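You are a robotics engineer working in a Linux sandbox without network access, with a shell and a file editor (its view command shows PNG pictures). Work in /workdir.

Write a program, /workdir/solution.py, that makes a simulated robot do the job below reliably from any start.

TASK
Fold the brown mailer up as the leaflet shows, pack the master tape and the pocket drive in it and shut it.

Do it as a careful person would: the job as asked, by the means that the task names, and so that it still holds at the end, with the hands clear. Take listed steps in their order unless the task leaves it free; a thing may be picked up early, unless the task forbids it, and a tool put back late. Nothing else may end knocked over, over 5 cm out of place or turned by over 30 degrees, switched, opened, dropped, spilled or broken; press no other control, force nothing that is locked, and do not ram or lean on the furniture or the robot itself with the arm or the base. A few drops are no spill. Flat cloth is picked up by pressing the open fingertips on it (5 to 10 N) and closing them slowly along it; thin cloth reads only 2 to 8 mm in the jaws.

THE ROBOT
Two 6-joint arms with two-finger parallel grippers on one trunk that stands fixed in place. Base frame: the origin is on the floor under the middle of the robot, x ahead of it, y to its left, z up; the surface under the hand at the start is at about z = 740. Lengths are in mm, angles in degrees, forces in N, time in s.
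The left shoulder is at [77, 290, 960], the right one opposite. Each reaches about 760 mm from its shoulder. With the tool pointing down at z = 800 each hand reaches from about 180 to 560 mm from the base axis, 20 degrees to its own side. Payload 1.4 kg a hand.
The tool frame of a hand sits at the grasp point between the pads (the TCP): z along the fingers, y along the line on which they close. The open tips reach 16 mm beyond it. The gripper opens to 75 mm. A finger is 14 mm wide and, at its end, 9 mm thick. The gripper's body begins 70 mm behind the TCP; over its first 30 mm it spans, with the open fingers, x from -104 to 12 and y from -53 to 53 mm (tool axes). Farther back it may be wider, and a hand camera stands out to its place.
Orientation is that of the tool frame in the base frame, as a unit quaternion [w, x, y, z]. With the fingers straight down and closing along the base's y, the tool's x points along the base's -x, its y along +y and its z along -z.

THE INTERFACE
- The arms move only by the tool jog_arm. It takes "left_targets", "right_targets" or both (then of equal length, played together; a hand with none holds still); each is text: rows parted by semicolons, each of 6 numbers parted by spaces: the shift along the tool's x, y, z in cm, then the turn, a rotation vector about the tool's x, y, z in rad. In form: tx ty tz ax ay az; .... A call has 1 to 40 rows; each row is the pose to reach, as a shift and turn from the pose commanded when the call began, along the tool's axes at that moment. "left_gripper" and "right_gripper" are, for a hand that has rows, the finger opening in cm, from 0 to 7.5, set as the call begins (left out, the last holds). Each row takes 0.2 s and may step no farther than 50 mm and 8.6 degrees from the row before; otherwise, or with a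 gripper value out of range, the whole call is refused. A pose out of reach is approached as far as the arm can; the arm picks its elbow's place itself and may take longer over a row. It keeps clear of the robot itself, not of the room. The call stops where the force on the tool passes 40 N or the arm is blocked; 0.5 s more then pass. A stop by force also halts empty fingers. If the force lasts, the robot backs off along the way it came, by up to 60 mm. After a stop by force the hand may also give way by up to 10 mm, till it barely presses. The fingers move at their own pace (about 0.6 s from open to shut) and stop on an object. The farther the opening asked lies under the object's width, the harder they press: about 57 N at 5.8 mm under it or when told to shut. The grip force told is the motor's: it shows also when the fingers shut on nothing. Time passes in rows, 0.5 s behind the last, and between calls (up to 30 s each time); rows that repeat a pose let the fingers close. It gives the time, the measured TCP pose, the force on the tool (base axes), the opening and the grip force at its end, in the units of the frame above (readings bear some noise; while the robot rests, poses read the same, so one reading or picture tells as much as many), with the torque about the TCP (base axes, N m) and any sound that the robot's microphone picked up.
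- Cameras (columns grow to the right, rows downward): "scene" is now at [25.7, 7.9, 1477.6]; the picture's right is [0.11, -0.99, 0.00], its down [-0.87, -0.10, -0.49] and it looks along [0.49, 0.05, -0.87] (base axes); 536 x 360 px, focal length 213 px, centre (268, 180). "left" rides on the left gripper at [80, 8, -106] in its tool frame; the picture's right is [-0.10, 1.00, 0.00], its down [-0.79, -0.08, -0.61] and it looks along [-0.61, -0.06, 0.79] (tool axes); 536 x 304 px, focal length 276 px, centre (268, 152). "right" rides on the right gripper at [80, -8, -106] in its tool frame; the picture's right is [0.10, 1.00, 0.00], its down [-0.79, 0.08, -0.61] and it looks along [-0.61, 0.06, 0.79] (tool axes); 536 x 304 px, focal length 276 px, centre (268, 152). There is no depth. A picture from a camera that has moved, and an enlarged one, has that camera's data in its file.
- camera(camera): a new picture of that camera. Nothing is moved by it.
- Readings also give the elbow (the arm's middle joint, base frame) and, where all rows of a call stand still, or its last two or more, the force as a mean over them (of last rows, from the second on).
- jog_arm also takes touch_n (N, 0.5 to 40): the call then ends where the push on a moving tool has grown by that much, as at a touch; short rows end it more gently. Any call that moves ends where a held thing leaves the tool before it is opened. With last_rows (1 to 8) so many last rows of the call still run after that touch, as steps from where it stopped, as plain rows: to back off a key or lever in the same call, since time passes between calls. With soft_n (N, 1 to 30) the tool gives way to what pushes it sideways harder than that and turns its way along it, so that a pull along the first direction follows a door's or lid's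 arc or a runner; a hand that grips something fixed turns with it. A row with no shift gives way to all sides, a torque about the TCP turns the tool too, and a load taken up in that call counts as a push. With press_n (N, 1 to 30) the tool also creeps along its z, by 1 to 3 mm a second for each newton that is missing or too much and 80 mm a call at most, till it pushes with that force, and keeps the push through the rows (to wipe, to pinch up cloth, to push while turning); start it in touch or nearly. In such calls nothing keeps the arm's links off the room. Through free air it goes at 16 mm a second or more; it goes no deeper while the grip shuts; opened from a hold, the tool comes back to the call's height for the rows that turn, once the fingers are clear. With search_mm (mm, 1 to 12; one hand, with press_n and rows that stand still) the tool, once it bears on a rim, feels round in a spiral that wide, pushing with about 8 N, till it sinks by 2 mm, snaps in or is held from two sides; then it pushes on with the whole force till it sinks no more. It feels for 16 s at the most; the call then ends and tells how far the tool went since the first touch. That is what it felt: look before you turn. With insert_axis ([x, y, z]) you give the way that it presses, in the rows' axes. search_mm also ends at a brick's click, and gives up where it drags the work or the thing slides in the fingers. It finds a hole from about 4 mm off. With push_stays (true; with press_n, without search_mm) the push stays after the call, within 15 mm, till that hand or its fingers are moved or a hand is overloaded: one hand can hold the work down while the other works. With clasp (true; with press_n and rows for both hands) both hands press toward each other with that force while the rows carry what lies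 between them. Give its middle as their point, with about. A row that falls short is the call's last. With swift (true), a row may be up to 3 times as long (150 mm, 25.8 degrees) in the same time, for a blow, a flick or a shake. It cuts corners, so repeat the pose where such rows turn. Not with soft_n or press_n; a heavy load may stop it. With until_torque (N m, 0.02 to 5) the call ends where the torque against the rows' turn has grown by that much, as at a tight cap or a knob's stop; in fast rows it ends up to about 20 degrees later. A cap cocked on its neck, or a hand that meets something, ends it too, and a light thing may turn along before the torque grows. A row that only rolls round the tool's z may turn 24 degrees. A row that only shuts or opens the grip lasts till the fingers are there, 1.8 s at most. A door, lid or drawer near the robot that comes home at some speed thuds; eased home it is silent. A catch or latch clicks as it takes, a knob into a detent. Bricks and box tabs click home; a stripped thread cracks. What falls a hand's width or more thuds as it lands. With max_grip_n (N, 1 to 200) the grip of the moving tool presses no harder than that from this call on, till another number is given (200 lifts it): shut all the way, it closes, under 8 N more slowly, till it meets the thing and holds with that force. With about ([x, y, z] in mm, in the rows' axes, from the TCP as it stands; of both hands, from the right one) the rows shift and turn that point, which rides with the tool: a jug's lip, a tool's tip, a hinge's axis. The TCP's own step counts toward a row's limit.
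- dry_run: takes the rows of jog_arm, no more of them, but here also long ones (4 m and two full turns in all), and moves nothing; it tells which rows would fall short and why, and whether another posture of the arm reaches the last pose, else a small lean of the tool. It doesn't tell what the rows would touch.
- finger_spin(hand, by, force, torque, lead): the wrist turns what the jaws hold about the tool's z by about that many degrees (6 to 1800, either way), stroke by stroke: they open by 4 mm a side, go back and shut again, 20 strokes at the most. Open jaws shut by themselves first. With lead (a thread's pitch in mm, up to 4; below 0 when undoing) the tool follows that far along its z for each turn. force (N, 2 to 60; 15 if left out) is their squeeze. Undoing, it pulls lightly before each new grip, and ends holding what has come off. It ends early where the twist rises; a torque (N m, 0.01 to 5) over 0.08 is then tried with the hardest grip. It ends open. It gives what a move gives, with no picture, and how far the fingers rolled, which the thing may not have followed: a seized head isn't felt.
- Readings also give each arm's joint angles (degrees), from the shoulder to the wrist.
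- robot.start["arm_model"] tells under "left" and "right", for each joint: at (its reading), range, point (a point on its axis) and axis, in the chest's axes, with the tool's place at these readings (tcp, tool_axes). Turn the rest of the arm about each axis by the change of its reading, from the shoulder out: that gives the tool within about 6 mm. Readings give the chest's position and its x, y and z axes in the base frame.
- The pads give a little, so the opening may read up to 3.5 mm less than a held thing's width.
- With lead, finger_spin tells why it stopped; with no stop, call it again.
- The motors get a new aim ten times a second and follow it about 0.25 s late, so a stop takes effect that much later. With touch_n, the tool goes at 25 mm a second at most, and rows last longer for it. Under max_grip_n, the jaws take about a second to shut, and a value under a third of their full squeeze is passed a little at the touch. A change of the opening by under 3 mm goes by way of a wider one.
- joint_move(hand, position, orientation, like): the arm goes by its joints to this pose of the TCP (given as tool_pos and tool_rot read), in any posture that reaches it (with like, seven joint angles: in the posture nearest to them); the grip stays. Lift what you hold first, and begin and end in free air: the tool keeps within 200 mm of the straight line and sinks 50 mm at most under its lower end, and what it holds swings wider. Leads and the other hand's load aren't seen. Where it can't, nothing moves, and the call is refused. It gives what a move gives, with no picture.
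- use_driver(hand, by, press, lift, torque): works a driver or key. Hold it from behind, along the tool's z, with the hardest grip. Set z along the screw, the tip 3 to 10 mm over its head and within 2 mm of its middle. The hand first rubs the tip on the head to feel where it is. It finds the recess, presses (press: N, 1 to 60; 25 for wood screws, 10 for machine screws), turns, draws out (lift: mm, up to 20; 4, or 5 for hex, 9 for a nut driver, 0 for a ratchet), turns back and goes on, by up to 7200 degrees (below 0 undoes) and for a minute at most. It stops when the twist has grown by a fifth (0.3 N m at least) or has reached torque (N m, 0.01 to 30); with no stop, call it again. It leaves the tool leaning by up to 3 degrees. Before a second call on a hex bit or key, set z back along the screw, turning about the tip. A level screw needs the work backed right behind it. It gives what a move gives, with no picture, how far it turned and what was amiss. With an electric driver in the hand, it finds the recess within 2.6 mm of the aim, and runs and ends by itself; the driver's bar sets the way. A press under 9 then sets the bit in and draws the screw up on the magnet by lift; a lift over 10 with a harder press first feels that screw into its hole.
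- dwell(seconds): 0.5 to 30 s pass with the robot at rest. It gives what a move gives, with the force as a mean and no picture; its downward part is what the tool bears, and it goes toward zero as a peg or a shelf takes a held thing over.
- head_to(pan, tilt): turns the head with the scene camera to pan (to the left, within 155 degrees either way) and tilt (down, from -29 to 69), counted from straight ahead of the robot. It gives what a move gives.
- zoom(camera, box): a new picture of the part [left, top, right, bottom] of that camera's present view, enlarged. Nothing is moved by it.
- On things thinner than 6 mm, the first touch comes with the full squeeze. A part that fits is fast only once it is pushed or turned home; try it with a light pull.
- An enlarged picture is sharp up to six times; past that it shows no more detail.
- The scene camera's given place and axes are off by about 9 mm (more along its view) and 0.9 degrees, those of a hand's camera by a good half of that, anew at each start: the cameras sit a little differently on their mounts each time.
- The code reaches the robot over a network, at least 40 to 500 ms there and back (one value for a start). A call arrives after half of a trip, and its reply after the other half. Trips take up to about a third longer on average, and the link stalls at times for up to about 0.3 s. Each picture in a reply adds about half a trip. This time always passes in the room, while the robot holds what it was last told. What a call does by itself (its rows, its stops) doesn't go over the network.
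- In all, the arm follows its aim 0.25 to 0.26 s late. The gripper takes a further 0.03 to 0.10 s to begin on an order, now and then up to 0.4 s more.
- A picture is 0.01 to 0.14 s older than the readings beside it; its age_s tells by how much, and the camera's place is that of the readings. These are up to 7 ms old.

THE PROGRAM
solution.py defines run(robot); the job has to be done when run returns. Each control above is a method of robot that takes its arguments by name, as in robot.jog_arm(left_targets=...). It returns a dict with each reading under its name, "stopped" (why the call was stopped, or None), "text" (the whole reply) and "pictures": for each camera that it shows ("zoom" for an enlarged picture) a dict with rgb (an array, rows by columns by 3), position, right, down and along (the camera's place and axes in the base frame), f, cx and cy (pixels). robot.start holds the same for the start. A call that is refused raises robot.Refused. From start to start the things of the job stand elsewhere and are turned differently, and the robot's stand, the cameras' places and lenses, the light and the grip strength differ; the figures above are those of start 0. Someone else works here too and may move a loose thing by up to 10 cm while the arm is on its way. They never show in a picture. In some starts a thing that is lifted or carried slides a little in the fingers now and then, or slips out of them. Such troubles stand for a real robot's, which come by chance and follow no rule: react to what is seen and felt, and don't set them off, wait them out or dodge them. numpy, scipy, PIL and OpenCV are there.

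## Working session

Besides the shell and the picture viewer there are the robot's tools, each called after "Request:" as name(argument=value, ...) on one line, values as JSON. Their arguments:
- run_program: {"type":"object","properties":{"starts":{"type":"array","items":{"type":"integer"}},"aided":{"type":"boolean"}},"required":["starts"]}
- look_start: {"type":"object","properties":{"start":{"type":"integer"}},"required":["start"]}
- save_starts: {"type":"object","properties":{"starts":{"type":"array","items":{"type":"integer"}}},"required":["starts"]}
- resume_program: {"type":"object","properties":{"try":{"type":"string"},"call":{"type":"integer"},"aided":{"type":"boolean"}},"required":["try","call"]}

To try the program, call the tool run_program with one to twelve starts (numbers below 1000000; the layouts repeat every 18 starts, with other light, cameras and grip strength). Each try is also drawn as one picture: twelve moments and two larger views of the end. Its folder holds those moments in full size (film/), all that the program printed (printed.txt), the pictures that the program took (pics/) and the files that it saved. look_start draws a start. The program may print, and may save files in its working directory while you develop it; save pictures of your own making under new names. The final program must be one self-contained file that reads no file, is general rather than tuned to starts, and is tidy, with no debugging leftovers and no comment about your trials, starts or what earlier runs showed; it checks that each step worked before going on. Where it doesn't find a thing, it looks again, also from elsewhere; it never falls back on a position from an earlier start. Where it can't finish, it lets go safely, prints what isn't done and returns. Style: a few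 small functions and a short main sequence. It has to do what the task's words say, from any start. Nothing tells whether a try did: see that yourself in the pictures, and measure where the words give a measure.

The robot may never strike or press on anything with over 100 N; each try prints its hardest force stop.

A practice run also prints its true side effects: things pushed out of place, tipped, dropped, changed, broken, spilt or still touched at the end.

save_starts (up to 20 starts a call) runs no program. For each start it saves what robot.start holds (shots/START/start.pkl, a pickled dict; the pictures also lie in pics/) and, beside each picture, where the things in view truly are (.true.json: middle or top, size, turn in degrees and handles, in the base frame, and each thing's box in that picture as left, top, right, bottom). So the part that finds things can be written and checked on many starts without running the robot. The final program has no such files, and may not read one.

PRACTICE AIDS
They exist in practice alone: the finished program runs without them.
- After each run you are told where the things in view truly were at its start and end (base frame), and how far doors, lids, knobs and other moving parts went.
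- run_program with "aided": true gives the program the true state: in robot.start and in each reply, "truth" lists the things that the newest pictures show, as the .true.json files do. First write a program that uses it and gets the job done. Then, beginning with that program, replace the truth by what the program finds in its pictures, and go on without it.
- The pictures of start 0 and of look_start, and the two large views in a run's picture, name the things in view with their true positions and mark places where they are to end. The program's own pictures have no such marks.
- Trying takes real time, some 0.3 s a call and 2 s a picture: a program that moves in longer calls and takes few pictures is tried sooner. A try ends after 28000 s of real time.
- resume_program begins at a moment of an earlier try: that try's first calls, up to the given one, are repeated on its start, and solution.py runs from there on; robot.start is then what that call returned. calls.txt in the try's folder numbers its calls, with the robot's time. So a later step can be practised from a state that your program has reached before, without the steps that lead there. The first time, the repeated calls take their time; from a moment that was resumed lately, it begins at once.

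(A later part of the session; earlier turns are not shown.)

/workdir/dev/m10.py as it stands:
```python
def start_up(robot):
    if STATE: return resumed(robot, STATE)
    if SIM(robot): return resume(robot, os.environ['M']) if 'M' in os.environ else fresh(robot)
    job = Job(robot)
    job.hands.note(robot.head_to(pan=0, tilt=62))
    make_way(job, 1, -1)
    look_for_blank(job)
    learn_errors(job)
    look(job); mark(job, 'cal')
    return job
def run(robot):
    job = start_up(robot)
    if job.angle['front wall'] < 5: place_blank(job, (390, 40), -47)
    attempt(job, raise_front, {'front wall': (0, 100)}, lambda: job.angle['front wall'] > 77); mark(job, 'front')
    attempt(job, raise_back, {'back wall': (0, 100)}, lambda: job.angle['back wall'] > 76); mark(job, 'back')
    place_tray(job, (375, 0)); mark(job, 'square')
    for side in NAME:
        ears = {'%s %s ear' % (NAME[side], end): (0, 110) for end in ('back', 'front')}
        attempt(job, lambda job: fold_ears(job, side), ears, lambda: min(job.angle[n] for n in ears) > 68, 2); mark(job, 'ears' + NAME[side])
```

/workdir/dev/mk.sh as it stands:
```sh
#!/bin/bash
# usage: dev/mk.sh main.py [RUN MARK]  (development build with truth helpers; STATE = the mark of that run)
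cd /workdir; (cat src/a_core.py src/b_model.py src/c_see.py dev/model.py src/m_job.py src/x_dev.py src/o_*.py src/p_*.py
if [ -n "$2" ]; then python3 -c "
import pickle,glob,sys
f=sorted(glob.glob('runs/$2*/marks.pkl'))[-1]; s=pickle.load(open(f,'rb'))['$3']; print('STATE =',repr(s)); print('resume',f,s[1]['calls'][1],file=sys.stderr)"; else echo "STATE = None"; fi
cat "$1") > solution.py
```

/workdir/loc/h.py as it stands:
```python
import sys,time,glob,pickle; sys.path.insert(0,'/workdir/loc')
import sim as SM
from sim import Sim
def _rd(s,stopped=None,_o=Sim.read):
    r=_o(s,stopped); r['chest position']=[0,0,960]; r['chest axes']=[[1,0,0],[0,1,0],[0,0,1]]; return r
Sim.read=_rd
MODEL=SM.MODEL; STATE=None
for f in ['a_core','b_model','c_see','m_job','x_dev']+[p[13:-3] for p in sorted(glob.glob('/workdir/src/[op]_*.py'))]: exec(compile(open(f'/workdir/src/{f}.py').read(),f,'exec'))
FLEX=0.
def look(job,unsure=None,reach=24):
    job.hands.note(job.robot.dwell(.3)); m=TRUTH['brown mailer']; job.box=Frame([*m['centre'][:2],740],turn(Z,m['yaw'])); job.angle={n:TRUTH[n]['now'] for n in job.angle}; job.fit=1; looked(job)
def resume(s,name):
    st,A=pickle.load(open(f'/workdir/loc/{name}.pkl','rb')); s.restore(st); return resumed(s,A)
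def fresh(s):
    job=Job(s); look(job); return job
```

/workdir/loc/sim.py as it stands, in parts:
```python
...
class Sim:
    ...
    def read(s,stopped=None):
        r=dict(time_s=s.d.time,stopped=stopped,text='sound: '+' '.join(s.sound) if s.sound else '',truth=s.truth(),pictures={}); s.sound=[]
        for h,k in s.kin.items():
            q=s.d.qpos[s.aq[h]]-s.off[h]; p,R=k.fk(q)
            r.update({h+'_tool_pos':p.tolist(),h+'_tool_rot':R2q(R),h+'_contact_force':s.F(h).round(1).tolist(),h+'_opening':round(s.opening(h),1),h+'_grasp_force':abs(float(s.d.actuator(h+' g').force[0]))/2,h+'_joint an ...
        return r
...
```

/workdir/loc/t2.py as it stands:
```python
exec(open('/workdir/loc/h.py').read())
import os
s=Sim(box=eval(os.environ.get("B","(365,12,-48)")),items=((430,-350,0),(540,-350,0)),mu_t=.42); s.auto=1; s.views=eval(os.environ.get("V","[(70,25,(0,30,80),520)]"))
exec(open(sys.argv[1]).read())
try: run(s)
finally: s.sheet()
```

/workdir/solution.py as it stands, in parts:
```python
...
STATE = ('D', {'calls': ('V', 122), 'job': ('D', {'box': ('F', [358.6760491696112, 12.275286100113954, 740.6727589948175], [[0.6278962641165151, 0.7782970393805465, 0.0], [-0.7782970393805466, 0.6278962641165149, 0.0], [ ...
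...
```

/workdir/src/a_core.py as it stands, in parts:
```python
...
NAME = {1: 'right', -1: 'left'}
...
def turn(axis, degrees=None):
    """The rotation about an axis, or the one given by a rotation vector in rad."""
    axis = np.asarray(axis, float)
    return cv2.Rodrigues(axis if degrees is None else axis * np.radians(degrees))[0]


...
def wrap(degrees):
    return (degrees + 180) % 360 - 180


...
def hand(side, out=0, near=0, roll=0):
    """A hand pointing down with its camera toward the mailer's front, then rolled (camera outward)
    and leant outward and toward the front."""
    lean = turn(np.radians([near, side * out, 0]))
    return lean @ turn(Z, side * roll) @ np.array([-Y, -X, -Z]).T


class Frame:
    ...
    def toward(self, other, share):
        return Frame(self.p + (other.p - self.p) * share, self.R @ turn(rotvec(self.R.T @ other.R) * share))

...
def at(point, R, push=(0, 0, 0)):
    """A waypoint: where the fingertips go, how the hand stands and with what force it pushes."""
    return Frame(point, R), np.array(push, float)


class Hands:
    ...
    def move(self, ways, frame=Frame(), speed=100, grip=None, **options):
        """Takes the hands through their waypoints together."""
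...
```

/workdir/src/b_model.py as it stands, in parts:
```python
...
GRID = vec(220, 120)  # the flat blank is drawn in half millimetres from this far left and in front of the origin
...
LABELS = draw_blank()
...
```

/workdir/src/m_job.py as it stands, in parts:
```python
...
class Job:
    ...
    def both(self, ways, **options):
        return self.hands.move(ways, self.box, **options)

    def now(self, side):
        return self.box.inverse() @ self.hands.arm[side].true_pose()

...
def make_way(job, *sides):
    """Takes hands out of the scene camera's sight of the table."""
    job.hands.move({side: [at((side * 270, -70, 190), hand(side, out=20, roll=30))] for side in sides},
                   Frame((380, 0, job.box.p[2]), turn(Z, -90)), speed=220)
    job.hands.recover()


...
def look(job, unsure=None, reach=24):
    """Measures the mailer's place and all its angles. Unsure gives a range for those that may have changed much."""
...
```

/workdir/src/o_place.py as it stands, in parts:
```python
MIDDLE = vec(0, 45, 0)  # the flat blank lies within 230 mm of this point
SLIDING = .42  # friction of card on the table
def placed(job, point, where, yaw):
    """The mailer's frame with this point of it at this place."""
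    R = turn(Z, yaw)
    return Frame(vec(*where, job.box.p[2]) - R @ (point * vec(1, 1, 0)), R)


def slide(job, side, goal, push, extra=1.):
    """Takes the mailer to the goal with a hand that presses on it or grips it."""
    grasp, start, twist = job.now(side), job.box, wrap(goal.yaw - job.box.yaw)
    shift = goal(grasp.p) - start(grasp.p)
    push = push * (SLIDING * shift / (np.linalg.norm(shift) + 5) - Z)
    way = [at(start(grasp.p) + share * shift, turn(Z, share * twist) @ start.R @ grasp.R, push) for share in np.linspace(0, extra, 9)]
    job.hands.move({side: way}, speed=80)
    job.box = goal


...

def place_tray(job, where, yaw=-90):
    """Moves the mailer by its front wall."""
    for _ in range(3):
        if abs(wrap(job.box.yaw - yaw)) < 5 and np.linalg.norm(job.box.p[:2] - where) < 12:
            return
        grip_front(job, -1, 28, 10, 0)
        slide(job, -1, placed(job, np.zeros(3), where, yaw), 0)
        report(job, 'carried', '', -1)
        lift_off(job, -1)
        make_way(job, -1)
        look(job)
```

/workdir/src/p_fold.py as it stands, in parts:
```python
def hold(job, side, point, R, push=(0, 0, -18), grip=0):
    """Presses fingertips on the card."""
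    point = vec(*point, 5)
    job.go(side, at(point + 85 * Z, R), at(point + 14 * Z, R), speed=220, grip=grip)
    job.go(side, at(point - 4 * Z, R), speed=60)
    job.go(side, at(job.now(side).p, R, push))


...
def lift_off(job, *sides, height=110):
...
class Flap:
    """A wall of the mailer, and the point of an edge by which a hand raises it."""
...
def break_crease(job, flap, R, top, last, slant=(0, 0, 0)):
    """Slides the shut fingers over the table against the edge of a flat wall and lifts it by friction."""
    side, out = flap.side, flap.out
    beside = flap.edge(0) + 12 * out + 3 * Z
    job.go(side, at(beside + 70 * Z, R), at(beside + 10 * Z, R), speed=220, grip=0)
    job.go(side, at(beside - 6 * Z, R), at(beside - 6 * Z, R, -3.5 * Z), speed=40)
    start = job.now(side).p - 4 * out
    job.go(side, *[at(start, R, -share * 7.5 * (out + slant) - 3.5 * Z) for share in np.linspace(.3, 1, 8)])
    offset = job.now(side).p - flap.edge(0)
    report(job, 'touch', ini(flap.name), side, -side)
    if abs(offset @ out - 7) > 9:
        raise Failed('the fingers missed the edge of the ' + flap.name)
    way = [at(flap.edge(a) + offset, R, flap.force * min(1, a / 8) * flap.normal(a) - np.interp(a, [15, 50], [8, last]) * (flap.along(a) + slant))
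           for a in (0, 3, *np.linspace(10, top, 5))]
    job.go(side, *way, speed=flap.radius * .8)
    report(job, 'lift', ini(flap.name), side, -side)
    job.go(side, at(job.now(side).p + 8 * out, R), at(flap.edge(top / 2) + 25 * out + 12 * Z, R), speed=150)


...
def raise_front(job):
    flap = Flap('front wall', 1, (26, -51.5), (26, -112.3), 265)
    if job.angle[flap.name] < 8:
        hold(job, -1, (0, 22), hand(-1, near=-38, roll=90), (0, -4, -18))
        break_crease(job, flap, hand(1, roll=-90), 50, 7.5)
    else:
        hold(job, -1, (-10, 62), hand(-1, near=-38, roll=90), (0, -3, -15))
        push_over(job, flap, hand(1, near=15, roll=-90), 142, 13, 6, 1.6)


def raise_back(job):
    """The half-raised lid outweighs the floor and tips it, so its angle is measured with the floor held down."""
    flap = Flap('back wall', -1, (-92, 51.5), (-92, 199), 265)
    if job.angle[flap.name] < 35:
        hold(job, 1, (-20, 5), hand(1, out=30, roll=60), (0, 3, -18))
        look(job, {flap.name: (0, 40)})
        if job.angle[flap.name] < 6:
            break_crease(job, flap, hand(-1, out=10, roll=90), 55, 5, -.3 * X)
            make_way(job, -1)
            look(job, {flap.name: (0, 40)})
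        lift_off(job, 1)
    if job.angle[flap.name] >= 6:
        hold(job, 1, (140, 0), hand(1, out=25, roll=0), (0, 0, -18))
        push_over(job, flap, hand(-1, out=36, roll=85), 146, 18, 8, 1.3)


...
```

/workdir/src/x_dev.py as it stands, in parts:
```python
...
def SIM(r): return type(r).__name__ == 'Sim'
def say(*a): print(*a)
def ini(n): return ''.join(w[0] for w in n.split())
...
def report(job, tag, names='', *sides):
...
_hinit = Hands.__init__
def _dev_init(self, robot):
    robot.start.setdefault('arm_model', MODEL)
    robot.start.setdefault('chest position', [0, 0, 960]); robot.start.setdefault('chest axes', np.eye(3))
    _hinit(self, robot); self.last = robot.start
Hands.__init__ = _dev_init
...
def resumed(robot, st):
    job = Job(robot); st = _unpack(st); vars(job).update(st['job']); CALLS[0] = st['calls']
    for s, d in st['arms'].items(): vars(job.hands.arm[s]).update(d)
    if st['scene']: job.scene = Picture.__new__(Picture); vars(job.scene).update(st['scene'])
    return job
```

```bash
cd /workdir
python3 - <<'E'
p='src/o_place.py'; s=open(p).read()
i=s.index("def slide"); j=s.index("def place_tray")
s=s[:i]+'''def slide(job, sides, goal, force, extra=1.):
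    """Takes the mailer to the goal with hands that press on it or grip it."""
    grasps, start, twist = {side: job.now(side) for side in sides}, job.box, wrap(goal.yaw - job.box.yaw)
    pivot = np.mean([grasp.p for grasp in grasps.values()], axis=0)
    poses = [placed(job, pivot, (start(pivot) + share * (goal(pivot) - start(pivot)))[:2], start.yaw + share * twist)
             for share in np.linspace(0, extra, 9)]
    ways = {}
    for side, grasp in grasps.items():
        path = [pose @ grasp for pose in poses]
        heading = np.gradient([step.p for step in path], axis=0)
        heading /= np.linalg.norm(heading, axis=1)[:, None] + .3
        ways[side] = [(path[0], -force * Z)] + [(step, force * (SLIDING * h - Z)) for step, h in zip(path, heading)]
    job.hands.move(ways, speed=90)
    job.box = goal


def drag_spots(job, halfway):
    """For each hand, a spot well inside the flat blank and far out on its own side."""
    inside = cv2.erode(np.uint8(LABELS >= 0), np.ones((57, 57)))[::20, ::20]
    spots = np.insert(np.argwhere(inside)[:, ::-1] * 10. - GRID, 2, 0, axis=1)
    ahead, left, _ = (halfway(spots) - (370, halfway(MIDDLE)[1], 0)).T
    return {side: spots[np.argmin(np.abs(left + side * 125) + np.maximum(np.abs(ahead) - 15, 0) * .8)] for side in NAME}


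def drag(job, goal):
    """Presses the fingertips of both hands on the flat blank, and slides and turns it."""
    halfway = job.box.toward(goal, .5)
    spots = drag_spots(job, halfway)
    R = {side: turn(Z, -90 - halfway.yaw) @ hand(side, out=28, roll=65) for side in NAME}
    job.both({side: [at(spots[side] + 75 * Z, R[side]), at(spots[side] + 18 * Z, R[side])] for side in NAME}, speed=220, grip=0)
    job.both({side: [at(spots[side] + 2 * Z, R[side])] for side in NAME}, speed=50)
    slide(job, NAME, goal, 6, 1.1)
    report(job, 'dragged', '', 1, -1)
    lift_off(job, *NAME)
    make_way(job, *NAME)
    look(job, reach=48)


def place_blank(job, where, yaw):
    for _ in range(8):
        twist = wrap(yaw - job.box.yaw)
        if abs(twist) < 6 and np.linalg.norm(job.box(MIDDLE)[:2] - where) < 12:
            return
        drag(job, placed(job, MIDDLE, where, job.box.yaw + np.clip(twist, -48, 48)))


'''+s[j:]
s=s.replace("slide(job, -1, placed","slide(job, [-1], placed")
open(p,'w').write(s)
p='src/p_fold.py'; s=open(p).read()
s=s.replace("near=-38","near=-33")
open(p,'w').write(s)
E
time B="(378,2,-80)" python3 loc/t2.py dev/m10.py 2>&1 | grep -v ^away| cut -c1-270
```

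```text
look      #1 fit 1.00 box [378.   2. 740.] -80.0 err [0. 0.] 0.0 tilt 0 
dragged   #4 t=8 box [366  11 742] -48/0  R [107.8 -19.9   7.4] F [-0.8  2.  -5.8] op -0.0 L [-112.6   76.9    7.4] F [-1.6 -2.1 -5.9] op -0.0 NEAR L.f|lbe R.f|row
look      #9 fit 1.00 box [366.3  11.1 740. ] -48.1 err [0. 0.] 0.0 tilt 0 
touch     #15 t=27 box [366  11 742] -48/0 fw=-0 R [  28.7 -120.5    0.1] F [ 0.   7.2 -3.2] op -0.0 L [ 0.  25.7  7.3] F [ -0.1  -3.9 -17.8] op -0.0 NEAR L.f|lbe R.f|fw R.f|row
lift      #16 t=30 box [368  11 742] -47/0 fw=-0 R [ 40.9 -29.   63.5] F [-0.6 -0.  -0.5] op -0.0 L [ 0.4 26.9  7.3] F [  0.   -4.2 -18. ] op -0.0 NEAR R.f|fw
look      #20 fit 1.00 box [367.8  11.4 740. ] -47.4 err [0. 0.] 0.0 tilt 0 
touch     #26 t=50 box [368  11 742] -47/0 fw=0 R [  28.8 -120.4    0.1] F [ 0.   7.2 -3.3] op -0.0 L [ 0.1 25.9  7.3] F [ -0.1  -4.  -17.8] op -0.0 NEAR R.f|fw
lift      #27 t=53 box [368  12 742] -47/0 fw=41 R [  29.8 -105.    41. ] F [ 0.6  8.1 -0.2] op -0.0 L [ 0.2 26.2  7.3] F [ -0.1  -4.  -17.9] op -0.0 NEAR R.f|fw
look      #31 fit 1.00 box [368.4  11.6 740. ] -47.0 err [0. 0.] 0.0 tilt 0 fw=11(11)
over      #37 t=74 box [376  19 742] -46/0 fw=136 l=-0 llw=0 R [27.3 -9.3 39.1] F [ 0.1  3.5 -6.7] op -0.0 L [-9.9 68.1  7.2] F [  0.1  -3.4 -15.1] op -0.0 LIMIT {'left': (0, [24.0, 65.0, 42.0, 87.0, 60.0, -26.0])} NEAR L.f|bw R.camera|plate:3 R.f|fw
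rest      #38 t=77 box [377  20 742] -46/0 fw=80 l=-0 llw=0 R [ 24.3 -89.3  75.8] F [ 0.6 -1.3  3.4] op -0.0 L [-9.4 68.6  7.2] F [  0.1  -3.5 -15.2] op -0.0 NEAR L.f|bw R.f|fw
look      #41 fit 1.00 box [376.7  19.8 740. ] -46.3 err [0. 0.] 0.0 tilt 0 fw=80(80)
look      #45 fit 1.00 box [376.7  19.8 740. ] -46.3 err [0. 0.] 0.0 tilt 0 fw=80(80)
touch     #48 t=96 box [377  20 742] -46/0 bw=0 L [-92.4 208.8   1.3] F [ 2.1 -7.3 -3.4] op -0.0 R [-15.5   6.6   7.9] F [ -0.1   2.8 -17.8] op -0.0 NEAR L.f|llw
lift      #49 t=98 box [377  20 742] -46/0 bw=10 L [-88.7 123.8 113.4] F [-0.2 -0.5  0.7] op -0.0 R [-15.2   7.2   7.9] F [ -0.1   2.8 -17.8] op -0.0 NEAR L.f|llw
look      #52 fit 1.00 box [376.9  19.8 740. ] -46.3 err [0. 0.] 0.0 tilt 0 fw=80(80) bw=10(10)
over      #59 t=118 box [372  17 742] -46/0 bw=136 l=15 llw=4 L [-90.5 -48.1  77.5] F [ 2.3 -1.1 -5.7] op -0.0 R [132.6  -9.4   6.2] F [  0.1   1.4 -19.5] op -0.0 LIMIT {'right': (26, [22.0, 91.0, 7.0, 88.0, 67.0, -24.0])} HITS right body|right lid wing 2 NEAR L.camera|
rest      #60 t=120 box [372  17 742] -46/0 bw=74 l=-0 llw=-0 L [-92.1 126.7 152.1] F [-1.5 -0.3  2.8] op -0.0 R [132.8  -9.2   6.2] F [  0.1   1.4 -19.5] op -0.0 HITS right body|right lid wing 3 NEAR L.camera|plate:-0 L.f|llw R.body|rlw:-0 R.f|row R.f|rwt
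look      #63 fit 1.00 box [371.6  16.8 740. ] -45.7 err [0. 0.] 0.0 tilt 0 fw=80(80) bw=81(81)
carried   #68 t=134 box [374  -2 742] -90/0  L [-23.8 -59.5  39.4] F [ 0.2 -0.1  0.1] op 2.9 NEAR L.f|fw
look      #73 fit 1.00 box [374.1  -2.2 740. ] -89.7 err [0. 0.] 0.0 tilt 0 fw=80(80) bw=81(81)
grip      #77 t=147 box [375  -2 742] -90/0 fw=79 L [-44.4 -57.2  37.8] F [  1.6   2.7 -15.3] op 2.9 NEAR L.f|fw
ear       #80 t=156 box [381   2 742] -88/0 rbe=126 fw=79 bw=77 R [62.8 39.1 23.2] F [-4.8  1.6 -2. ] op -0.0 L [-47.2 -53.   36.6] F [  1.7   1.9 -14.2] op 2.8 NEAR L.f|fw R.body|master tape:6 R.body|pocket drive:10 R.body|table:13 R.f|rbe R.f|row
rest      #81 t=158 box [379   1 742] -89/0 rbe=72 fw=79 bw=81 R [120.1  16.4  87.7] F [ 3.3 -1.8  2.5] op -0.0 L [-46.9 -53.7  36.3] F [  1.5   1.9 -13.8] op 2.8 NEAR L.f|fw R.f|rbe
ear       #84 t=168 box [382   8 742] -89/0 rfe=140 fw=78 bw=81 R [ 64.9 -28.3  17.8] F [-5.9 -1.1 -4.7] op -0.0 L [-54.3 -51.5  34.7] F [  2.8   1.5 -14.4] op 2.9 NEAR L.f|fw R.body|plate:13 R.f|rfe
rest      #85 t=170 box [380   7 742] -89/0 rfe=82 fw=79 bw=81 R [121.4 -20.2  86.9] F [ 2.  -0.9  3.5] op -0.0 L [-52.4 -52.6  34.4] F [  2.3   1.4 -13.8] op 2.9 NEAR L.f|fw R.f|rfe
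look      #90 fit 1.00 box [380.1   6.4 740. ] -88.9 err [0. 0.] 0.0 tilt 0 fw=80(80) bw=81(81) rfe=82(82) rbe=72(72)
grip      #94 t=183 box [383   7 742] -89/0 fw=79 R [ 43.8 -55.5  37.8] F [ -1.4   2.5 -14.9] op 2.9 NEAR R.f|fw
ear       #97 t=192 box [387   3 742] -91/0 lbe=126 fw=80 bw=77 L [-63.8  39.4  22. ] F [ 5.   1.6 -1.9] op -0.0 R [ 46.4 -52.3  36.9] F [ -1.6   2.  -14.3] op 2.9 NEAR L.body|llw:11 L.body|table:13 L.f|lbe L.f|low R.f|fw
rest      #98 t=194 box [387   3 742] -90/0 lbe=72 fw=79 bw=81 L [-120.1   17.    88. ] F [-3.4 -1.8  2.5] op -0.0 R [ 46.9 -52.1  36.7] F [ -1.6   1.9 -14.1] op 2.9 NEAR L.f|lbe R.f|fw
ear       #101 t=204 box [390   0 742] -90/0 lfe=152 fw=79 bw=81 L [-63.5 -27.7  18.8] F [ 5.6 -1.2 -4.6] op -0.0 R [ 50.4 -50.   35.6] F [ -2.    1.3 -13.5] op 2.9 NEAR L.body|plate:15 L.f|lfe R.f|fw
rest      #102 t=206 box [389   0 742] -90/0 lfe=90 fw=79 bw=81 L [-121.4  -20.2   86.8] F [-2.  -0.9  3.5] op -0.0 R [ 50.4 -50.   35.4] F [ -1.9   1.3 -13.3] op 2.9 NEAR L.f|lfe R.f|fw
look      #107 fit 1.00 box [389.4  -0.2 740. ] -89.9 err [0. 0.] 0.0 tilt 0 fw=80(80) bw=81(81) rfe=82(82) rbe=72(72) lfe=90(90) lbe=72(72)
real	2m44.955s
user	2m26.484s
sys	0m0.394s
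```

```bash
cd /workdir; python3 - <<'E'
p='src/x_dev.py'; s=open(p).read()
s=s.replace("def say(*a): print(*a)","""import builtins
def print(*a): builtins.print(*a, file=LOG or None, flush=True)
LOG = None
def say(*a): print(*a)""")
s=s.replace("    _hinit(self, robot); self.last = robot.start","""    global LOG
    if not SIM(robot): LOG = open('log.txt', 'w')
    _hinit(self, robot); self.last = robot.start""")
open(p,'w').write(s)
E
cat > dev/log.sh <<'E'
#!/bin/bash
# usage: dev/log.sh RUN [grep -v pattern] [width]
for d in /workdir/runs/$1*; do echo "== $(basename $d)"; grep -Ev "^(view|calibrated|scene|away|MARK${2:+|$2})" $d/log.txt | sed -E 's/ +/ /g; s/\[ /[/g; s/box \[([0-9]+ -?[0-9]+) [0-9]+\]/[\1]/; s/ op -?0\.[0-9]//g; s/([0-9])\.[0-9]?([] ])/\1\2/g' | cut -c1-${3:-200}; done
E
chmod +x dev/log.sh; dev/mk.sh dev/m10.py
```

```text
(no output)
```

Request:
run_program(starts=[12,30,48], aided=true)

```text
start 12: the program crashed; ended at 359 s after 154 calls; force stops 0; side effects: none; picture: runs/034_start12/film.png
truly, at the start (base frame, mm): brown mailer middle [378.0, 2.0, 741.0], turned -80.0 degrees; master tape middle [363.0, -278.0, 748.0], turned -73.0 degrees; brown mailer inside top [382.0, 3.0, 743.0], turned -80.0 degrees; pocket drive middle [552.0, -222.0, 748.0], turned 9.0 degrees; brown mailer left outer wall middle [358.0, 114.0, 741.0], turned to -0.0 degrees (shut 90.0, open 0.0); brown mailer left front ear middle [280.0, 89.0, 741.0], turned to -0.0 degrees (shut 90.0, open 0.0); brown mailer left wall top middle [352.0, 148.0, 741.0], turned to -0.0 degrees (shut 90.0, open 0.0); brown mailer left inner wall middle [346.0, 180.0, 741.0], turned to -0.0 degrees (shut 90.0, open 0.0); brown mailer front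 wall middle [298.0, -12.0, 741.0], turned to 0.0 degrees (shut 90.0, open 0.0); brown mailer left back ear middle [439.0, 117.0, 741.0], turned to 0.0 degrees (shut 90.0, open 0.0); brown mailer back wall middle [459.0, 17.0, 741.0], turned to -0.0 degrees (shut 90.0, open 0.0); brown mailer right inner wall middle [410.0, -176.0, 741.0], turned to -0.0 degrees (shut 90.0, open 0.0); brown mailer right front ear middle [317.0, -113.0, 741.0], turned to -0.0 degrees (shut 90.0, open 0.0); brown mailer right wall top middle [404.0, -143.0, 741.0], turned to -0.0 degrees (shut 90.0, open 0.0); brown mailer right outer wall middle [398.0, -110.0, 741.0], turned to -0.0 degrees (shut 90.0, open 0.0); brown mailer left lid wing middle [521.0, 124.0, 741.0], turned to 0.0 degrees (shut 90.0, open 0.0)
truly, at the end (base frame, mm): brown mailer middle [368.0, 9.0, 741.0], turned -48.0 degrees; master tape middle [363.0, -278.0, 748.0], turned -73.0 degrees; brown mailer inside top [371.0, 12.0, 743.0], turned -48.0 degrees; pocket drive middle [552.0, -222.0, 748.0], turned 9.0 degrees; brown mailer left lid wing middle [427.0, 187.0, 742.0], turned to -0.0 degrees (shut 90.0, open 0.0); brown mailer left back ear middle [361.0, 139.0, 742.0], turned to 0.0 degrees (shut 90.0, open 0.0); brown mailer left inner wall middle [248.0, 144.0, 742.0], turned to 0.0 degrees (shut 90.0, open 0.0); green synth lead middle [378.0, 412.0, 743.0]; brown mailer right front ear middle [394.0, -105.0, 770.0], turned to -0.9 degrees (shut 90.0, open 0.0); brown mailer left wall top middle [270.0, 120.0, 742.0], turned to 0.2 degrees (shut 90.0, open 0.0); brown mailer left outer wall middle [293.0, 94.0, 742.0], turned to 0.0 degrees (shut 90.0, open 0.0); green plug middle [473.0, 391.0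, 746.0], turned -90.0 degrees; brown mailer left front ear middle [258.0, 48.0, 770.0], turned to -0.9 degrees (shut 90.0, open 0.0); green plug middle [473.0, 433.0, 746.0], turned -90.0 degrees; brown mailer front wall middle [326.0, -28.0, 771.0], turned to 81.3 degrees (shut 90.0, open 0.0); brown mailer right inner wall middle [488.0, -126.0, 742.0], turned to -0.0 degrees (shut 90.0, open 0.0)
truly, parts that move: brown mailer left outer wall turns from 90 (shut) to 0 (open) degrees: -0 at the start, -0 to 0.1 on the way, 0 at the end; brown mailer left front ear turns from 90 (shut) to 0 (open) degrees: -0 at the start, -5.4 to -0 on the way, -0.9 at the end; brown mailer left wall top turns from 90 (shut) to 0 (open) degrees: -0 at the start, -0 to 0.3 on the way, 0.2 at the end; brown mailer left inner wall turns from 90 (shut) to 0 (open) degrees: -0 at the start, -0 to 0.1 on the way, 0 at the end; brown mailer front wall turns from 90 (shut) to 0 (open) degrees: 0 at the start, 0 to 138.7 on the way, 81.3 at the end; brown mailer left back ear turns from 90 (shut) to 0 (open) degrees: 0 at the start, -0.1 to 0.1 on the way, 0 at the end; brown mailer back wall turns from 90 (shut) to 0 (open) degrees: -0 at the start, -0 to 0.2 on the way, 0.1 at the end; brown mailer right inner wall turns from 90 (shut) to 0 (open) degrees: -0 at the start, -0 to -0 on the way, -0 at the end
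Traceback (most recent call last):
  File "solution.py", line 1046, in run
    attempt(job, raise_back, {'back wall': (0, 100)}, lambda: job.angle['back wall'] > 76); mark(job, 'back')
    ~~~~~~~^^^^^^^^^^^^^^^^^^^^^^^^^^^^^^^^^^^^^^^^^^^^^^^^^^^^^^^^^^^^^^^^^^^^^^^^^^^^^^^
  File "solution.py", line 913, in attempt
    raise Failed('the %s did not fold' % ' and the '.join(unsure))
<run_path>.Failed: the back wall did not fold

start 30: the program crashed; ended at 342 s after 154 calls; force stops 0; side effects: none; picture: runs/034_start30/film.png
truly, at the start (base frame, mm): brown mailer middle [378.0, 2.0, 741.0], turned -80.0 degrees; master tape middle [363.0, -278.0, 748.0], turned -73.0 degrees; brown mailer inside top [382.0, 3.0, 743.0], turned -80.0 degrees; pocket drive middle [552.0, -222.0, 748.0], turned 9.0 degrees; green synth lead middle [378.0, 412.0, 743.0]; red synth lead middle [378.0, 501.0, 743.0]; green plug middle [473.0, 433.0, 746.0], turned -90.0 degrees; red plug middle [473.0, 480.0, 746.0], turned -90.0 degrees; green plug middle [473.0, 391.0, 746.0], turned -90.0 degrees; red plug middle [473.0, 522.0, 746.0], turned -90.0 degrees; brown mailer right inner wall middle [410.0, -176.0, 741.0], turned to -0.0 degrees (shut 90.0, open 0.0); white plug middle [474.0, 569.0, 746.0], turned -90.0 degrees; brown mailer right front ear middle [317.0, -113.0, 741.0], turned to -0.0 degrees (shut 90.0, open 0.0); brown mailer right wall top middle [404.0, -143.0, 741.0], turned to -0.0 degrees (shut 90.0, open 0.0); brown mailer right outer wall middle [398.0, -110.0, 741.0], turned to -0.0 degrees (shut 90.0, open 0.0); brown mailer right back ear middle [475.0, -84.0, 741.0], turned to 0.0 degrees (shut 90.0, open 0.0)
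truly, at the end (base frame, mm): brown mailer middle [368.0, 16.0, 742.0], turned -47.0 degrees; master tape middle [363.0, -278.0, 748.0], turned -73.0 degrees; brown mailer inside top [371.0, 18.0, 743.0], turned -47.0 degrees; pocket drive middle [552.0, -222.0, 748.0], turned 9.0 degrees; brown mailer left lid wing middle [423.0, 195.0, 742.0], turned to -0.0 degrees (shut 90.0, open 0.0); brown mailer left back ear middle [358.0, 146.0, 742.0], turned to 0.0 degrees (shut 90.0, open 0.0); green synth lead middle [378.0, 412.0, 743.0]; brown mailer left inner wall middle [245.0, 148.0, 742.0], turned to -0.0 degrees (shut 90.0, open 0.0); brown mailer right front ear middle [397.0, -97.0, 770.0], turned to -0.9 degrees (shut 90.0, open 0.0); brown mailer left wall top middle [268.0, 124.0, 742.0], turned to 0.5 degrees (shut 90.0, open 0.0); brown mailer left outer wall middle [291.0, 99.0, 742.0], turned to 0.0 degrees (shut 90.0, open 0.0); green plug middle [473.0, 391.0, 746.0], turned -90.0 degrees; brown mailer left front ear middle [258.0, 53.0, 770.0], turned to -0.9 degrees (shut 90.0, open 0.0); green plug middle [473.0, 433.0, 746.0], turned -90.0 degrees; brown mailer front wall middle [328.0, -22.0, 771.0], turned to 81.7 degrees (shut 90.0, open 0.0); brown mailer lid middle [487.0, 126.0, 742.0], turned to -0.1 degrees (shut 90.0, open 0.0)
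truly, parts that move: brown mailer right inner wall turns from 90 (shut) to 0 (open) degrees: -0 at the start, -0 to -0 on the way, -0 at the end; brown mailer right front ear turns from 90 (shut) to 0 (open) degrees: -0 at the start, -6.7 to 0.1 on the way, -0.9 at the end; brown mailer right wall top turns from 90 (shut) to 0 (open) degrees: -0 at the start, -0 to 0.2 on the way, 0.1 at the end; brown mailer right outer wall turns from 90 (shut) to 0 (open) degrees: -0 at the start, -0 to 0.2 on the way, 0.1 at the end; brown mailer right back ear turns from 90 (shut) to 0 (open) degrees: 0 at the start, 0 to 0.3 on the way, 0.2 at the end; brown mailer left inner wall turns from 90 (shut) to 0 (open) degrees: -0 at the start, -0 to -0 on the way, -0 at the end; brown mailer left wall top turns from 90 (shut) to 0 (open) degrees: -0 at the start, -0 to 0.6 on the way, 0.5 at the end; brown mailer left outer wall turns from 90 (shut) to 0 (open) degrees: -0 at the start, -0 to 0.1 on the way, 0 at the end
Traceback (most recent call last):
  File "solution.py", line 1046, in run
    attempt(job, raise_back, {'back wall': (0, 100)}, lambda: job.angle['back wall'] > 76); mark(job, 'back')
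    ~~~~~~~^^^^^^^^^^^^^^^^^^^^^^^^^^^^^^^^^^^^^^^^^^^^^^^^^^^^^^^^^^^^^^^^^^^^^^^^^^^^^^^
  File "solution.py", line 913, in attempt
    raise Failed('the %s did not fold' % ' and the '.join(unsure))
<run_path>.Failed: the back wall did not fold

start 48: the program crashed; ended at 304 s after 154 calls; force stops 0; side effects: none; picture: runs/034_start48/film.png
truly, at the start (base frame, mm): brown mailer middle [378.0, 2.0, 741.0], turned -80.0 degrees; master tape middle [363.0, -278.0, 748.0], turned -73.0 degrees; brown mailer inside top [382.0, 3.0, 743.0], turned -80.0 degrees; pocket drive middle [552.0, -222.0, 748.0], turned 9.0 degrees; brown mailer right inner wall middle [410.0, -176.0, 741.0], turned to -0.0 degrees (shut 90.0, open 0.0); brown mailer right wall top middle [404.0, -143.0, 741.0], turned to -0.0 degrees (shut 90.0, open 0.0); brown mailer right outer wall middle [398.0, -110.0, 741.0], turned to -0.0 degrees (shut 90.0, open 0.0); brown mailer right front ear middle [317.0, -113.0, 741.0], turned to -0.0 degrees (shut 90.0, open 0.0); brown mailer left front ear middle [280.0, 89.0, 741.0], turned to -0.0 degrees (shut 90.0, open 0.0); brown mailer front wall middle [298.0, -12.0, 741.0], turned to 0.0 degrees (shut 90.0, open 0.0); brown mailer left outer wall middle [358.0, 114.0, 741.0], turned to -0.0 degrees (shut 90.0, open 0.0); brown mailer left wall top middle [352.0, 148.0, 741.0], turned to -0.0 degrees (shut 90.0, open 0.0); brown mailer right back ear middle [475.0, -84.0, 741.0], turned to 0.0 degrees (shut 90.0, open 0.0); brown mailer left inner wall middle [346.0, 180.0, 741.0], turned to -0.0 degrees (shut 90.0, open 0.0); brown mailer left back ear middle [439.0, 117.0, 741.0], turned to 0.0 degrees (shut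 90.0, open 0.0); brown mailer back wall middle [459.0, 17.0, 741.0], turned to -0.0 degrees (shut 90.0, open 0.0)
truly, at the end (base frame, mm): brown mailer middle [367.0, 10.0, 741.0], turned -48.0 degrees; master tape middle [363.0, -278.0, 748.0], turned -73.0 degrees; brown mailer inside top [370.0, 12.0, 743.0], turned -48.0 degrees; pocket drive middle [552.0, -222.0, 748.0], turned 9.0 degrees; brown mailer left lid wing middle [424.0, 189.0, 742.0], turned to -0.0 degrees (shut 90.0, open 0.0); brown mailer left back ear middle [358.0, 140.0, 742.0], turned to 0.1 degrees (shut 90.0, open 0.0); brown mailer left inner wall middle [245.0, 143.0, 742.0], turned to -0.0 degrees (shut 90.0, open 0.0); green synth lead middle [378.0, 412.0, 743.0]; brown mailer right front ear middle [395.0, -104.0, 770.0], turned to -0.9 degrees (shut 90.0, open 0.0); brown mailer left wall top middle [268.0, 119.0, 742.0], turned to 0.4 degrees (shut 90.0, open 0.0); brown mailer left outer wall middle [290.0, 94.0, 742.0], turned to 0.0 degrees (shut 90.0, open 0.0); green plug middle [473.0, 391.0, 746.0], turned -90.0 degrees; brown mailer left front ear middle [257.0, 48.0, 770.0], turned to -0.9 degrees (shut 90.0, open 0.0); green plug middle [473.0, 433.0, 746.0], turned -90.0 degrees; brown mailer front wall middle [326.0, -28.0, 771.0], turned to 81.5 degrees (shut 90.0, open 0.0); brown mailer right inner wall middle [489.0, -124.0, 742.0], turned to -0.0 degrees (shut 90.0, open 0.0)
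truly, parts that move: brown mailer right inner wall turns from 90 (shut) to 0 (open) degrees: -0 at the start, -0 to -0 on the way, -0 at the end; brown mailer right wall top turns from 90 (shut) to 0 (open) degrees: -0 at the start, -0 to 0.2 on the way, 0.1 at the end; brown mailer right outer wall turns from 90 (shut) to 0 (open) degrees: -0 at the start, -0 to 0.2 on the way, 0.2 at the end; brown mailer right front ear turns from 90 (shut) to 0 (open) degrees: -0 at the start, -6.7 to 0.2 on the way, -0.9 at the end; brown mailer left front ear turns from 90 (shut) to 0 (open) degrees: -0 at the start, -6.7 to -0 on the way, -0.9 at the end; brown mailer front wall turns from 90 (shut) to 0 (open) degrees: 0 at the start, 0 to 139.6 on the way, 81.5 at the end; brown mailer left outer wall turns from 90 (shut) to 0 (open) degrees: -0 at the start, -0 to 0.1 on the way, 0 at the end; brown mailer left wall top turns from 90 (shut) to 0 (open) degrees: -0 at the start, -0 to 0.5 on the way, 0.4 at the end
Traceback (most recent call last):
  File "solution.py", line 1046, in run
    attempt(job, raise_back, {'back wall': (0, 100)}, lambda: job.angle['back wall'] > 76); mark(job, 'back')
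    ~~~~~~~^^^^^^^^^^^^^^^^^^^^^^^^^^^^^^^^^^^^^^^^^^^^^^^^^^^^^^^^^^^^^^^^^^^^^^^^^^^^^^^
  File "solution.py", line 913, in attempt
    raise Failed('the %s did not fold' % ' and the '.join(unsure))
<run_path>.Failed: the back wall did not fold
```

```bash
cd /workdir; dev/log.sh 034 'look' 190 | grep -Ev "^dragged" | head -42
```

```text
== 034_start12
 -3] rms 0.67
touch #49 t=116 [367 9] -49/0 fw=-0 R [30 -119 -2 ] F [-0 7 -3] L [1 21 2] F [1 -3 -17]
lift #50 t=119 [367 9] -49/0 fw=46 R [30 -100 41] F [0 8 -1] L [1 21 2] F [1 -3 -17 ]
over #60 t=152 [367 9] -49/0 fw=139 l=0 llw=0 R [27 -15 34] F [-0 4 -6] L [-9 61 2] F [0 -2 -14]
rest #61 t=155 [367 9] -49/0 fw=81 l=0 llw=0 R [25 -87 78 ] F [0 -0 1] L [-9 61 2] F [0 -2 -14]
touch #71 t=180 [367 9] -49/0 bw=0 L [-90 205 -1] F [1 -6 -3] R [-17 4 6] F [-0 2 -17]
lift #72 t=183 [367 9] -49/0 bw=0 L [-89 115 110] F [-0 0 0] R [-17 4 6] F [-0 2 -17]
touch #86 t=213 [368 9] -49/0 bw=0 L [-91 204 -1] F [2 -7 -3] R [-18 5 6] F [-0 2 -18 ]
lift #87 t=216 [368 9] -49/0 bw=0 L [-88 115 109] F [-0 0 1] R [-18 5 6] F [-0 2 -18 ]
touch #101 t=245 [368 9] -48/0 bw=0 L [-89 205 -1] F [1 -6 -3] R [-20 6 6] F [-0 2 -17]
lift #102 t=248 [368 9] -48/0 bw=0 L [-88 116 110] F [-0 0 0] R [-20 6 6] F [-0 2 -17]
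touch #116 t=278 [368 9] -48/0 bw=0 L [-88 205 -1] F [1 -6 -3] R [-18 6 5] F [-0 2 -17]
lift #117 t=281 [368 9] -48/0 bw=0 L [-86 115 109] F [-0 0 1] R [-18 6 5] F [-0 2 -17]
touch #131 t=310 [368 9] -48/0 bw=0 L [-89 205 -1] F [1 -6 -3] R [-16 7 6 ] F [-0 2 -18 ]
lift #132 t=314 [368 9] -48/0 bw=0 L [-86 117 110] F [0 -0 0] R [-16 7 6 ] F [-0 2 -18 ]
touch #146 t=343 [368 9] -48/0 bw=0 L [-90 204 -1] F [1 -6 -3] R [-16 6 6] F [-0 2 -18 ]
lift #147 t=346 [368 9] -48/0 bw=0 L [-87 116 110] F [-0 0 0] R [-16 7 6] F [-0 2 -17]
== 034_start30
 -4] rms 0.69
touch #49 t=109 [367 15] -48/0 fw=-0 R [26 -119 -1] F [0 7 -2] L [2 22 1] F [1 -3 -16]
lift #50 t=112 [368 16] -47/0 fw=45 R [27 -100 41] F [0 8 -1] L [3 23 1] F [1 -3 -17 ]
over #60 t=143 [368 16] -47/0 fw=140 l=0 llw=0 R [27 -14 35] F [0 3 -6 ] L [-7 60 1] F [0 -2 -14 ]
rest #61 t=146 [368 16] -47/0 fw=82 l=0 llw=0 R [25 -88 77] F [0 -0 1] L [-7 60 1] F [0 -2 -14 ]
touch #71 t=170 [368 16] -47/0 bw=0 L [-91 204 -2] F [2 -6 -3] R [-16 7 6] F [-0 2 -17]
lift #72 t=173 [368 15] -47/0 bw=0 L [-89 115 109 ] F [-0 0 1 ] R [-16 8 6] F [-0 2 -17]
touch #86 t=202 [368 16] -47/0 bw=0 L [-92 204 -2] F [2 -7 -3] R [-15 6 6] F [-0 2 -17]
lift #87 t=205 [368 15] -47/0 bw=0 L [-89 115 110] F [-0 0 0] R [-15 6 6] F [-0 2 -17]
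touch #101 t=233 [368 16] -47/0 bw=0 L [-91 205 -2] F [1 -7 -3] R [-15 7 6] F [-0 2 -17]
lift #102 t=236 [368 16] -47/0 bw=0 L [-90 115 108] F [-0 0 1] R [-15 7 6] F [-0 2 -17]
touch #116 t=264 [368 16] -47/0 bw=0 L [-90 205 -2] F [1 -7 -3] R [-17 6 6] F [-0 2 -17]
lift #117 t=267 [368 16] -47/0 bw=0 L [-88 116 108] F [-0 0 1] R [-17 6 6] F [-0 2 -17]
touch #131 t=295 [368 16] -47/0 bw=0 L [-90 205 -2] F [2 -7 -3] R [-17 8 6] F [-0 2 -17]
lift #132 t=298 [368 16] -47/0 bw=0 L [-89 116 109] F [-0 0 0] R [-17 8 6] F [-0 2 -17]
touch #146 t=326 [368 16] -47/0 bw=0 L [-90 204 -2] F [1 -7 -2] R [-16 9 6] F [-0 2 -18]
lift #147 t=329 [368 16] -47/0 bw=0 L [-87 115 109] F [-0 0 0] R [-16 9 6] F [-0 2 -18]
== 034_start48
touch #49 t=98 [365 9] -49/0 fw=0 R [27 -120 -2] F [0 7 -3 ] L [2 21 2] F [1 -3 -16]
lift #50 t=101 [366 9] -48/0 fw=44 R [27 -102 40 ] F [0 8 -1] L [2 22 2] F [1 -3 -16]
over #60 t=131 [366 9] -48/0 fw=140 l=0 llw=0 R [27 -15 34] F [-0 3 -5] L [-6 62 2] F [0 -2 -14]
rest #61 t=133 [366 9] -48/0 fw=82 l=0 llw=0 R [26 -89 78 ] F [0 -0 1] L [-6 62 2] F [0 -2 -14]
touch #71 t=154 [366 9] -48/0 bw=0 L [-90 204 -2] F [1 -6 -3] R [-17 6 5] F [-0 2 -17]
```

```bash
cd /workdir; cat > dev/m11.py <<'E'
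def run(robot):
    job = resumed(robot, STATE)
    place_blank(job, (390, 40), -47)
    hold(job, 1, (-20, 5), hand(1, out=30, roll=60), (0, 3, -18))
    for tag, x, R in (('par', -95, hand(-1, roll=71)), ('sq', -95, hand(-1, roll=90)), ('par', -102, hand(-1, roll=71)), ('away', -95, turn(Z, 19) @ hand(-1, near=-5, roll=90)),
                      ('tow', -95, turn(Z, 19) @ hand(-1, near=5, roll=90)), ('par', -88, hand(-1, roll=71))):
        flap = Flap('back wall', -1, (x, 51.5), (x, 205.5 + (x + 72) * .346), 265)
        print(tag, x)
        try: break_crease(job, flap, R, 12, 8, -.34 * X)
        except Failed as e: print(e); lift_off(job, -1)
E
sed -i 's/for a in (0, 3, \*np.linspace(10, top, 5))\]/for a in (0, 3, *np.arange(top, 6, -10)[::-1])]/' src/p_fold.py; dev/mk.sh dev/m11.py 023 cal
```

```text
resume runs/023_start12/marks.pkl 29
```

Request:
resume_program(try="023_start12", call=29, aided=true)

```text
start 12: the program ran to its end; ended at 150 s after 47 calls; force stops 0; side effects: mailer is still touched; picture: runs/035_start12/film.png
truly, at the start (base frame, mm): brown mailer middle [378.0, 2.0, 741.0], turned -80.0 degrees; master tape middle [363.0, -278.0, 748.0], turned -73.0 degrees; brown mailer inside top [382.0, 3.0, 743.0], turned -80.0 degrees; pocket drive middle [552.0, -222.0, 748.0], turned 9.0 degrees; brown mailer left outer wall middle [358.0, 114.0, 741.0], turned to -0.0 degrees (shut 90.0, open 0.0); brown mailer left front ear middle [280.0, 89.0, 741.0], turned to -0.0 degrees (shut 90.0, open 0.0); brown mailer left wall top middle [352.0, 148.0, 741.0], turned to -0.0 degrees (shut 90.0, open 0.0); brown mailer left inner wall middle [346.0, 180.0, 741.0], turned to -0.0 degrees (shut 90.0, open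 0.0); brown mailer front wall middle [298.0, -12.0, 741.0], turned to 0.0 degrees (shut 90.0, open 0.0); brown mailer left back ear middle [439.0, 117.0, 741.0], turned to 0.0 degrees (shut 90.0, open 0.0); brown mailer back wall middle [459.0, 17.0, 741.0], turned to -0.0 degrees (shut 90.0, open 0.0); brown mailer right inner wall middle [410.0, -176.0, 741.0], turned to -0.0 degrees (shut 90.0, open 0.0); brown mailer right front ear middle [317.0, -113.0, 741.0], turned to -0.0 degrees (shut 90.0, open 0.0); brown mailer right wall top middle [404.0, -143.0, 741.0], turned to -0.0 degrees (shut 90.0, open 0.0); brown mailer right outer wall middle [398.0, -110.0, 741.0], turned to -0.0 degrees (shut 90.0, open 0.0); brown mailer left lid wing middle [521.0, 124.0, 741.0], turned to 0.0 degrees (shut 90.0, open 0.0)
truly, at the end (base frame, mm): brown mailer middle [366.0, 8.0, 741.0], turned -49.0 degrees; master tape middle [363.0, -278.0, 748.0], turned -73.0 degrees; brown mailer inside top [369.0, 11.0, 743.0], turned -49.0 degrees; pocket drive middle [552.0, -222.0, 748.0], turned 9.0 degrees; brown mailer left lid wing middle [426.0, 186.0, 743.0], turned to 1.0 degrees (shut 90.0, open 0.0); brown mailer back wall middle [428.0, 63.0, 742.0], turned to 0.2 degrees (shut 90.0, open 0.0); brown mailer front wall middle [305.0, -46.0, 742.0], turned to 0.0 degrees (shut 90.0, open 0.0); brown mailer tuck flap middle [546.0, 166.0, 743.0], turned to 0.0 degrees (shut 90.0, open 0.0); brown mailer left outer wall middle [291.0, 94.0, 742.0], turned to 0.0 degrees (shut 90.0, open 0.0); brown mailer lid middle [488.0, 116.0, 742.0], turned to 0.5 degrees (shut 90.0, open 0.0); brown mailer left back ear middle [359.0, 139.0, 742.0], turned to 0.0 degrees (shut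 90.0, open 0.0); brown mailer right outer wall middle [442.0, -77.0, 742.0], turned to 0.0 degrees (shut 90.0, open 0.0); brown mailer left front ear middle [238.0, 32.0, 742.0], turned to 0.0 degrees (shut 90.0, open 0.0); brown mailer right back ear middle [495.0, -15.0, 742.0], turned to 0.2 degrees (shut 90.0, open 0.0); brown mailer left wall top middle [269.0, 119.0, 742.0], turned to 0.4 degrees (shut 90.0, open 0.0); brown mailer right front ear middle [374.0, -122.0, 742.0], turned to 0.1 degrees (shut 90.0, open 0.0)
truly, parts that move: brown mailer left outer wall turns from 90 (shut) to 0 (open) degrees: -0 at the start, -0 to -0 on the way, 0 at the end; brown mailer left front ear turns from 90 (shut) to 0 (open) degrees: -0 at the start, -0 to -0 on the way, 0 at the end; brown mailer left wall top turns from 90 (shut) to 0 (open) degrees: -0 at the start, -0 to 0.4 on the way, 0.4 at the end; brown mailer left inner wall turns from 90 (shut) to 0 (open) degrees: -0 at the start, -0 to -0 on the way, -0 at the end; brown mailer front wall turns from 90 (shut) to 0 (open) degrees: 0 at the start, 0 to 0.1 on the way, 0 at the end; brown mailer left back ear turns from 90 (shut) to 0 (open) degrees: 0 at the start, 0 to 0.1 on the way, 0 at the end; brown mailer back wall turns from 90 (shut) to 0 (open) degrees: -0 at the start, -0 to 7.3 on the way, 0.2 at the end; brown mailer right inner wall turns from 90 (shut) to 0 (open) degrees: -0 at the start, -0 to -0 on the way, -0 at the end
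```

```bash
cd /workdir; dev/log.sh 035 'look' 100
```

```text
== 035_start12
dragged #32 t=65 [375 10] -53/0 R [104 -24 4] F [-0 2 -6] L [-119 76 1] F [-1 -1 -4]
dragged #40 t=81 [366 8] -49/0 R [69 -69 4] F [-0 -1 -5] L [-108 82 3] F [-1 -1 -4]
par -95
touch #49 t=101 [366 8] -49/0 bw=0 L [-90 203 -2] F [2 -7 -3] R [-18 6 5] F [-0 2 -17]
lift #50 t=103 [366 8] -49/0 bw=7 L [-89 199 26] F [2 -8 0] R [-18 6 5] F [-0 2 -17]
sq -95
touch #54 t=110 [366 8] -49/0 bw=0 L [-92 203 -2] F [2 -7 -3] R [-18 6 5] F [-0 2 -17]
lift #55 t=112 [366 8] -49/0 bw=6 L [-92 200 24] F [2 -8 1] R [-18 6 5] F [-0 2 -17]
par -102
touch #59 t=120 [366 8] -49/0 bw=0 L [-98 201 -2] F [2 -6 -3] R [-18 6 5] F [-0 2 -17]
lift #60 t=121 [366 8] -49/0 bw=7 L [-97 196 26] F [2 -7 0] R [-18 6 5] F [-0 2 -17]
touch #64 t=129 [366 8] -49/0 bw=0 L [-91 202 -1] F [2 -7 -3] R [-18 6 5] F [-0 2 -17]
lift #65 t=130 [366 8] -49/0 bw=7 L [-90 199 27] F [2 -7 0] R [-18 6 5] F [-0 2 -17]
tow -95
touch #69 t=138 [366 8] -49/0 bw=0 L [-91 203 -1] F [2 -7 -3] R [-18 6 5] F [-0 2 -17]
lift #70 t=139 [366 8] -49/0 bw=6 L [-91 200 25] F [2 -8 1] R [-18 6 5] F [-0 2 -17]
par -88
touch #74 t=147 [366 8] -49/0 bw=0 L [-84 205 -2] F [2 -7 -3] R [-18 6 5] F [-0 2 -17]
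lift #75 t=148 [366 8] -49/0 bw=7 L [-84 201 28] F [2 -7 0 ] R [-18 6 5] F [-0 2 -17]
```

```bash
cd /workdir
sed -i 's/break_crease(job, flap, hand(-1, out=10, roll=90), 55, 5, -.3 \* X)/break_crease(job, flap, hand(-1, roll=71), 55, 5, -.3 * X)/' src/p_fold.py; grep -n "roll=71" src/p_fold.py; dev/mk.sh dev/m10.py 023 cal
```

```text
125:            break_crease(job, flap, hand(-1, roll=71), 55, 5, -.3 * X)resume runs/023_start12/marks.pkl 29
```

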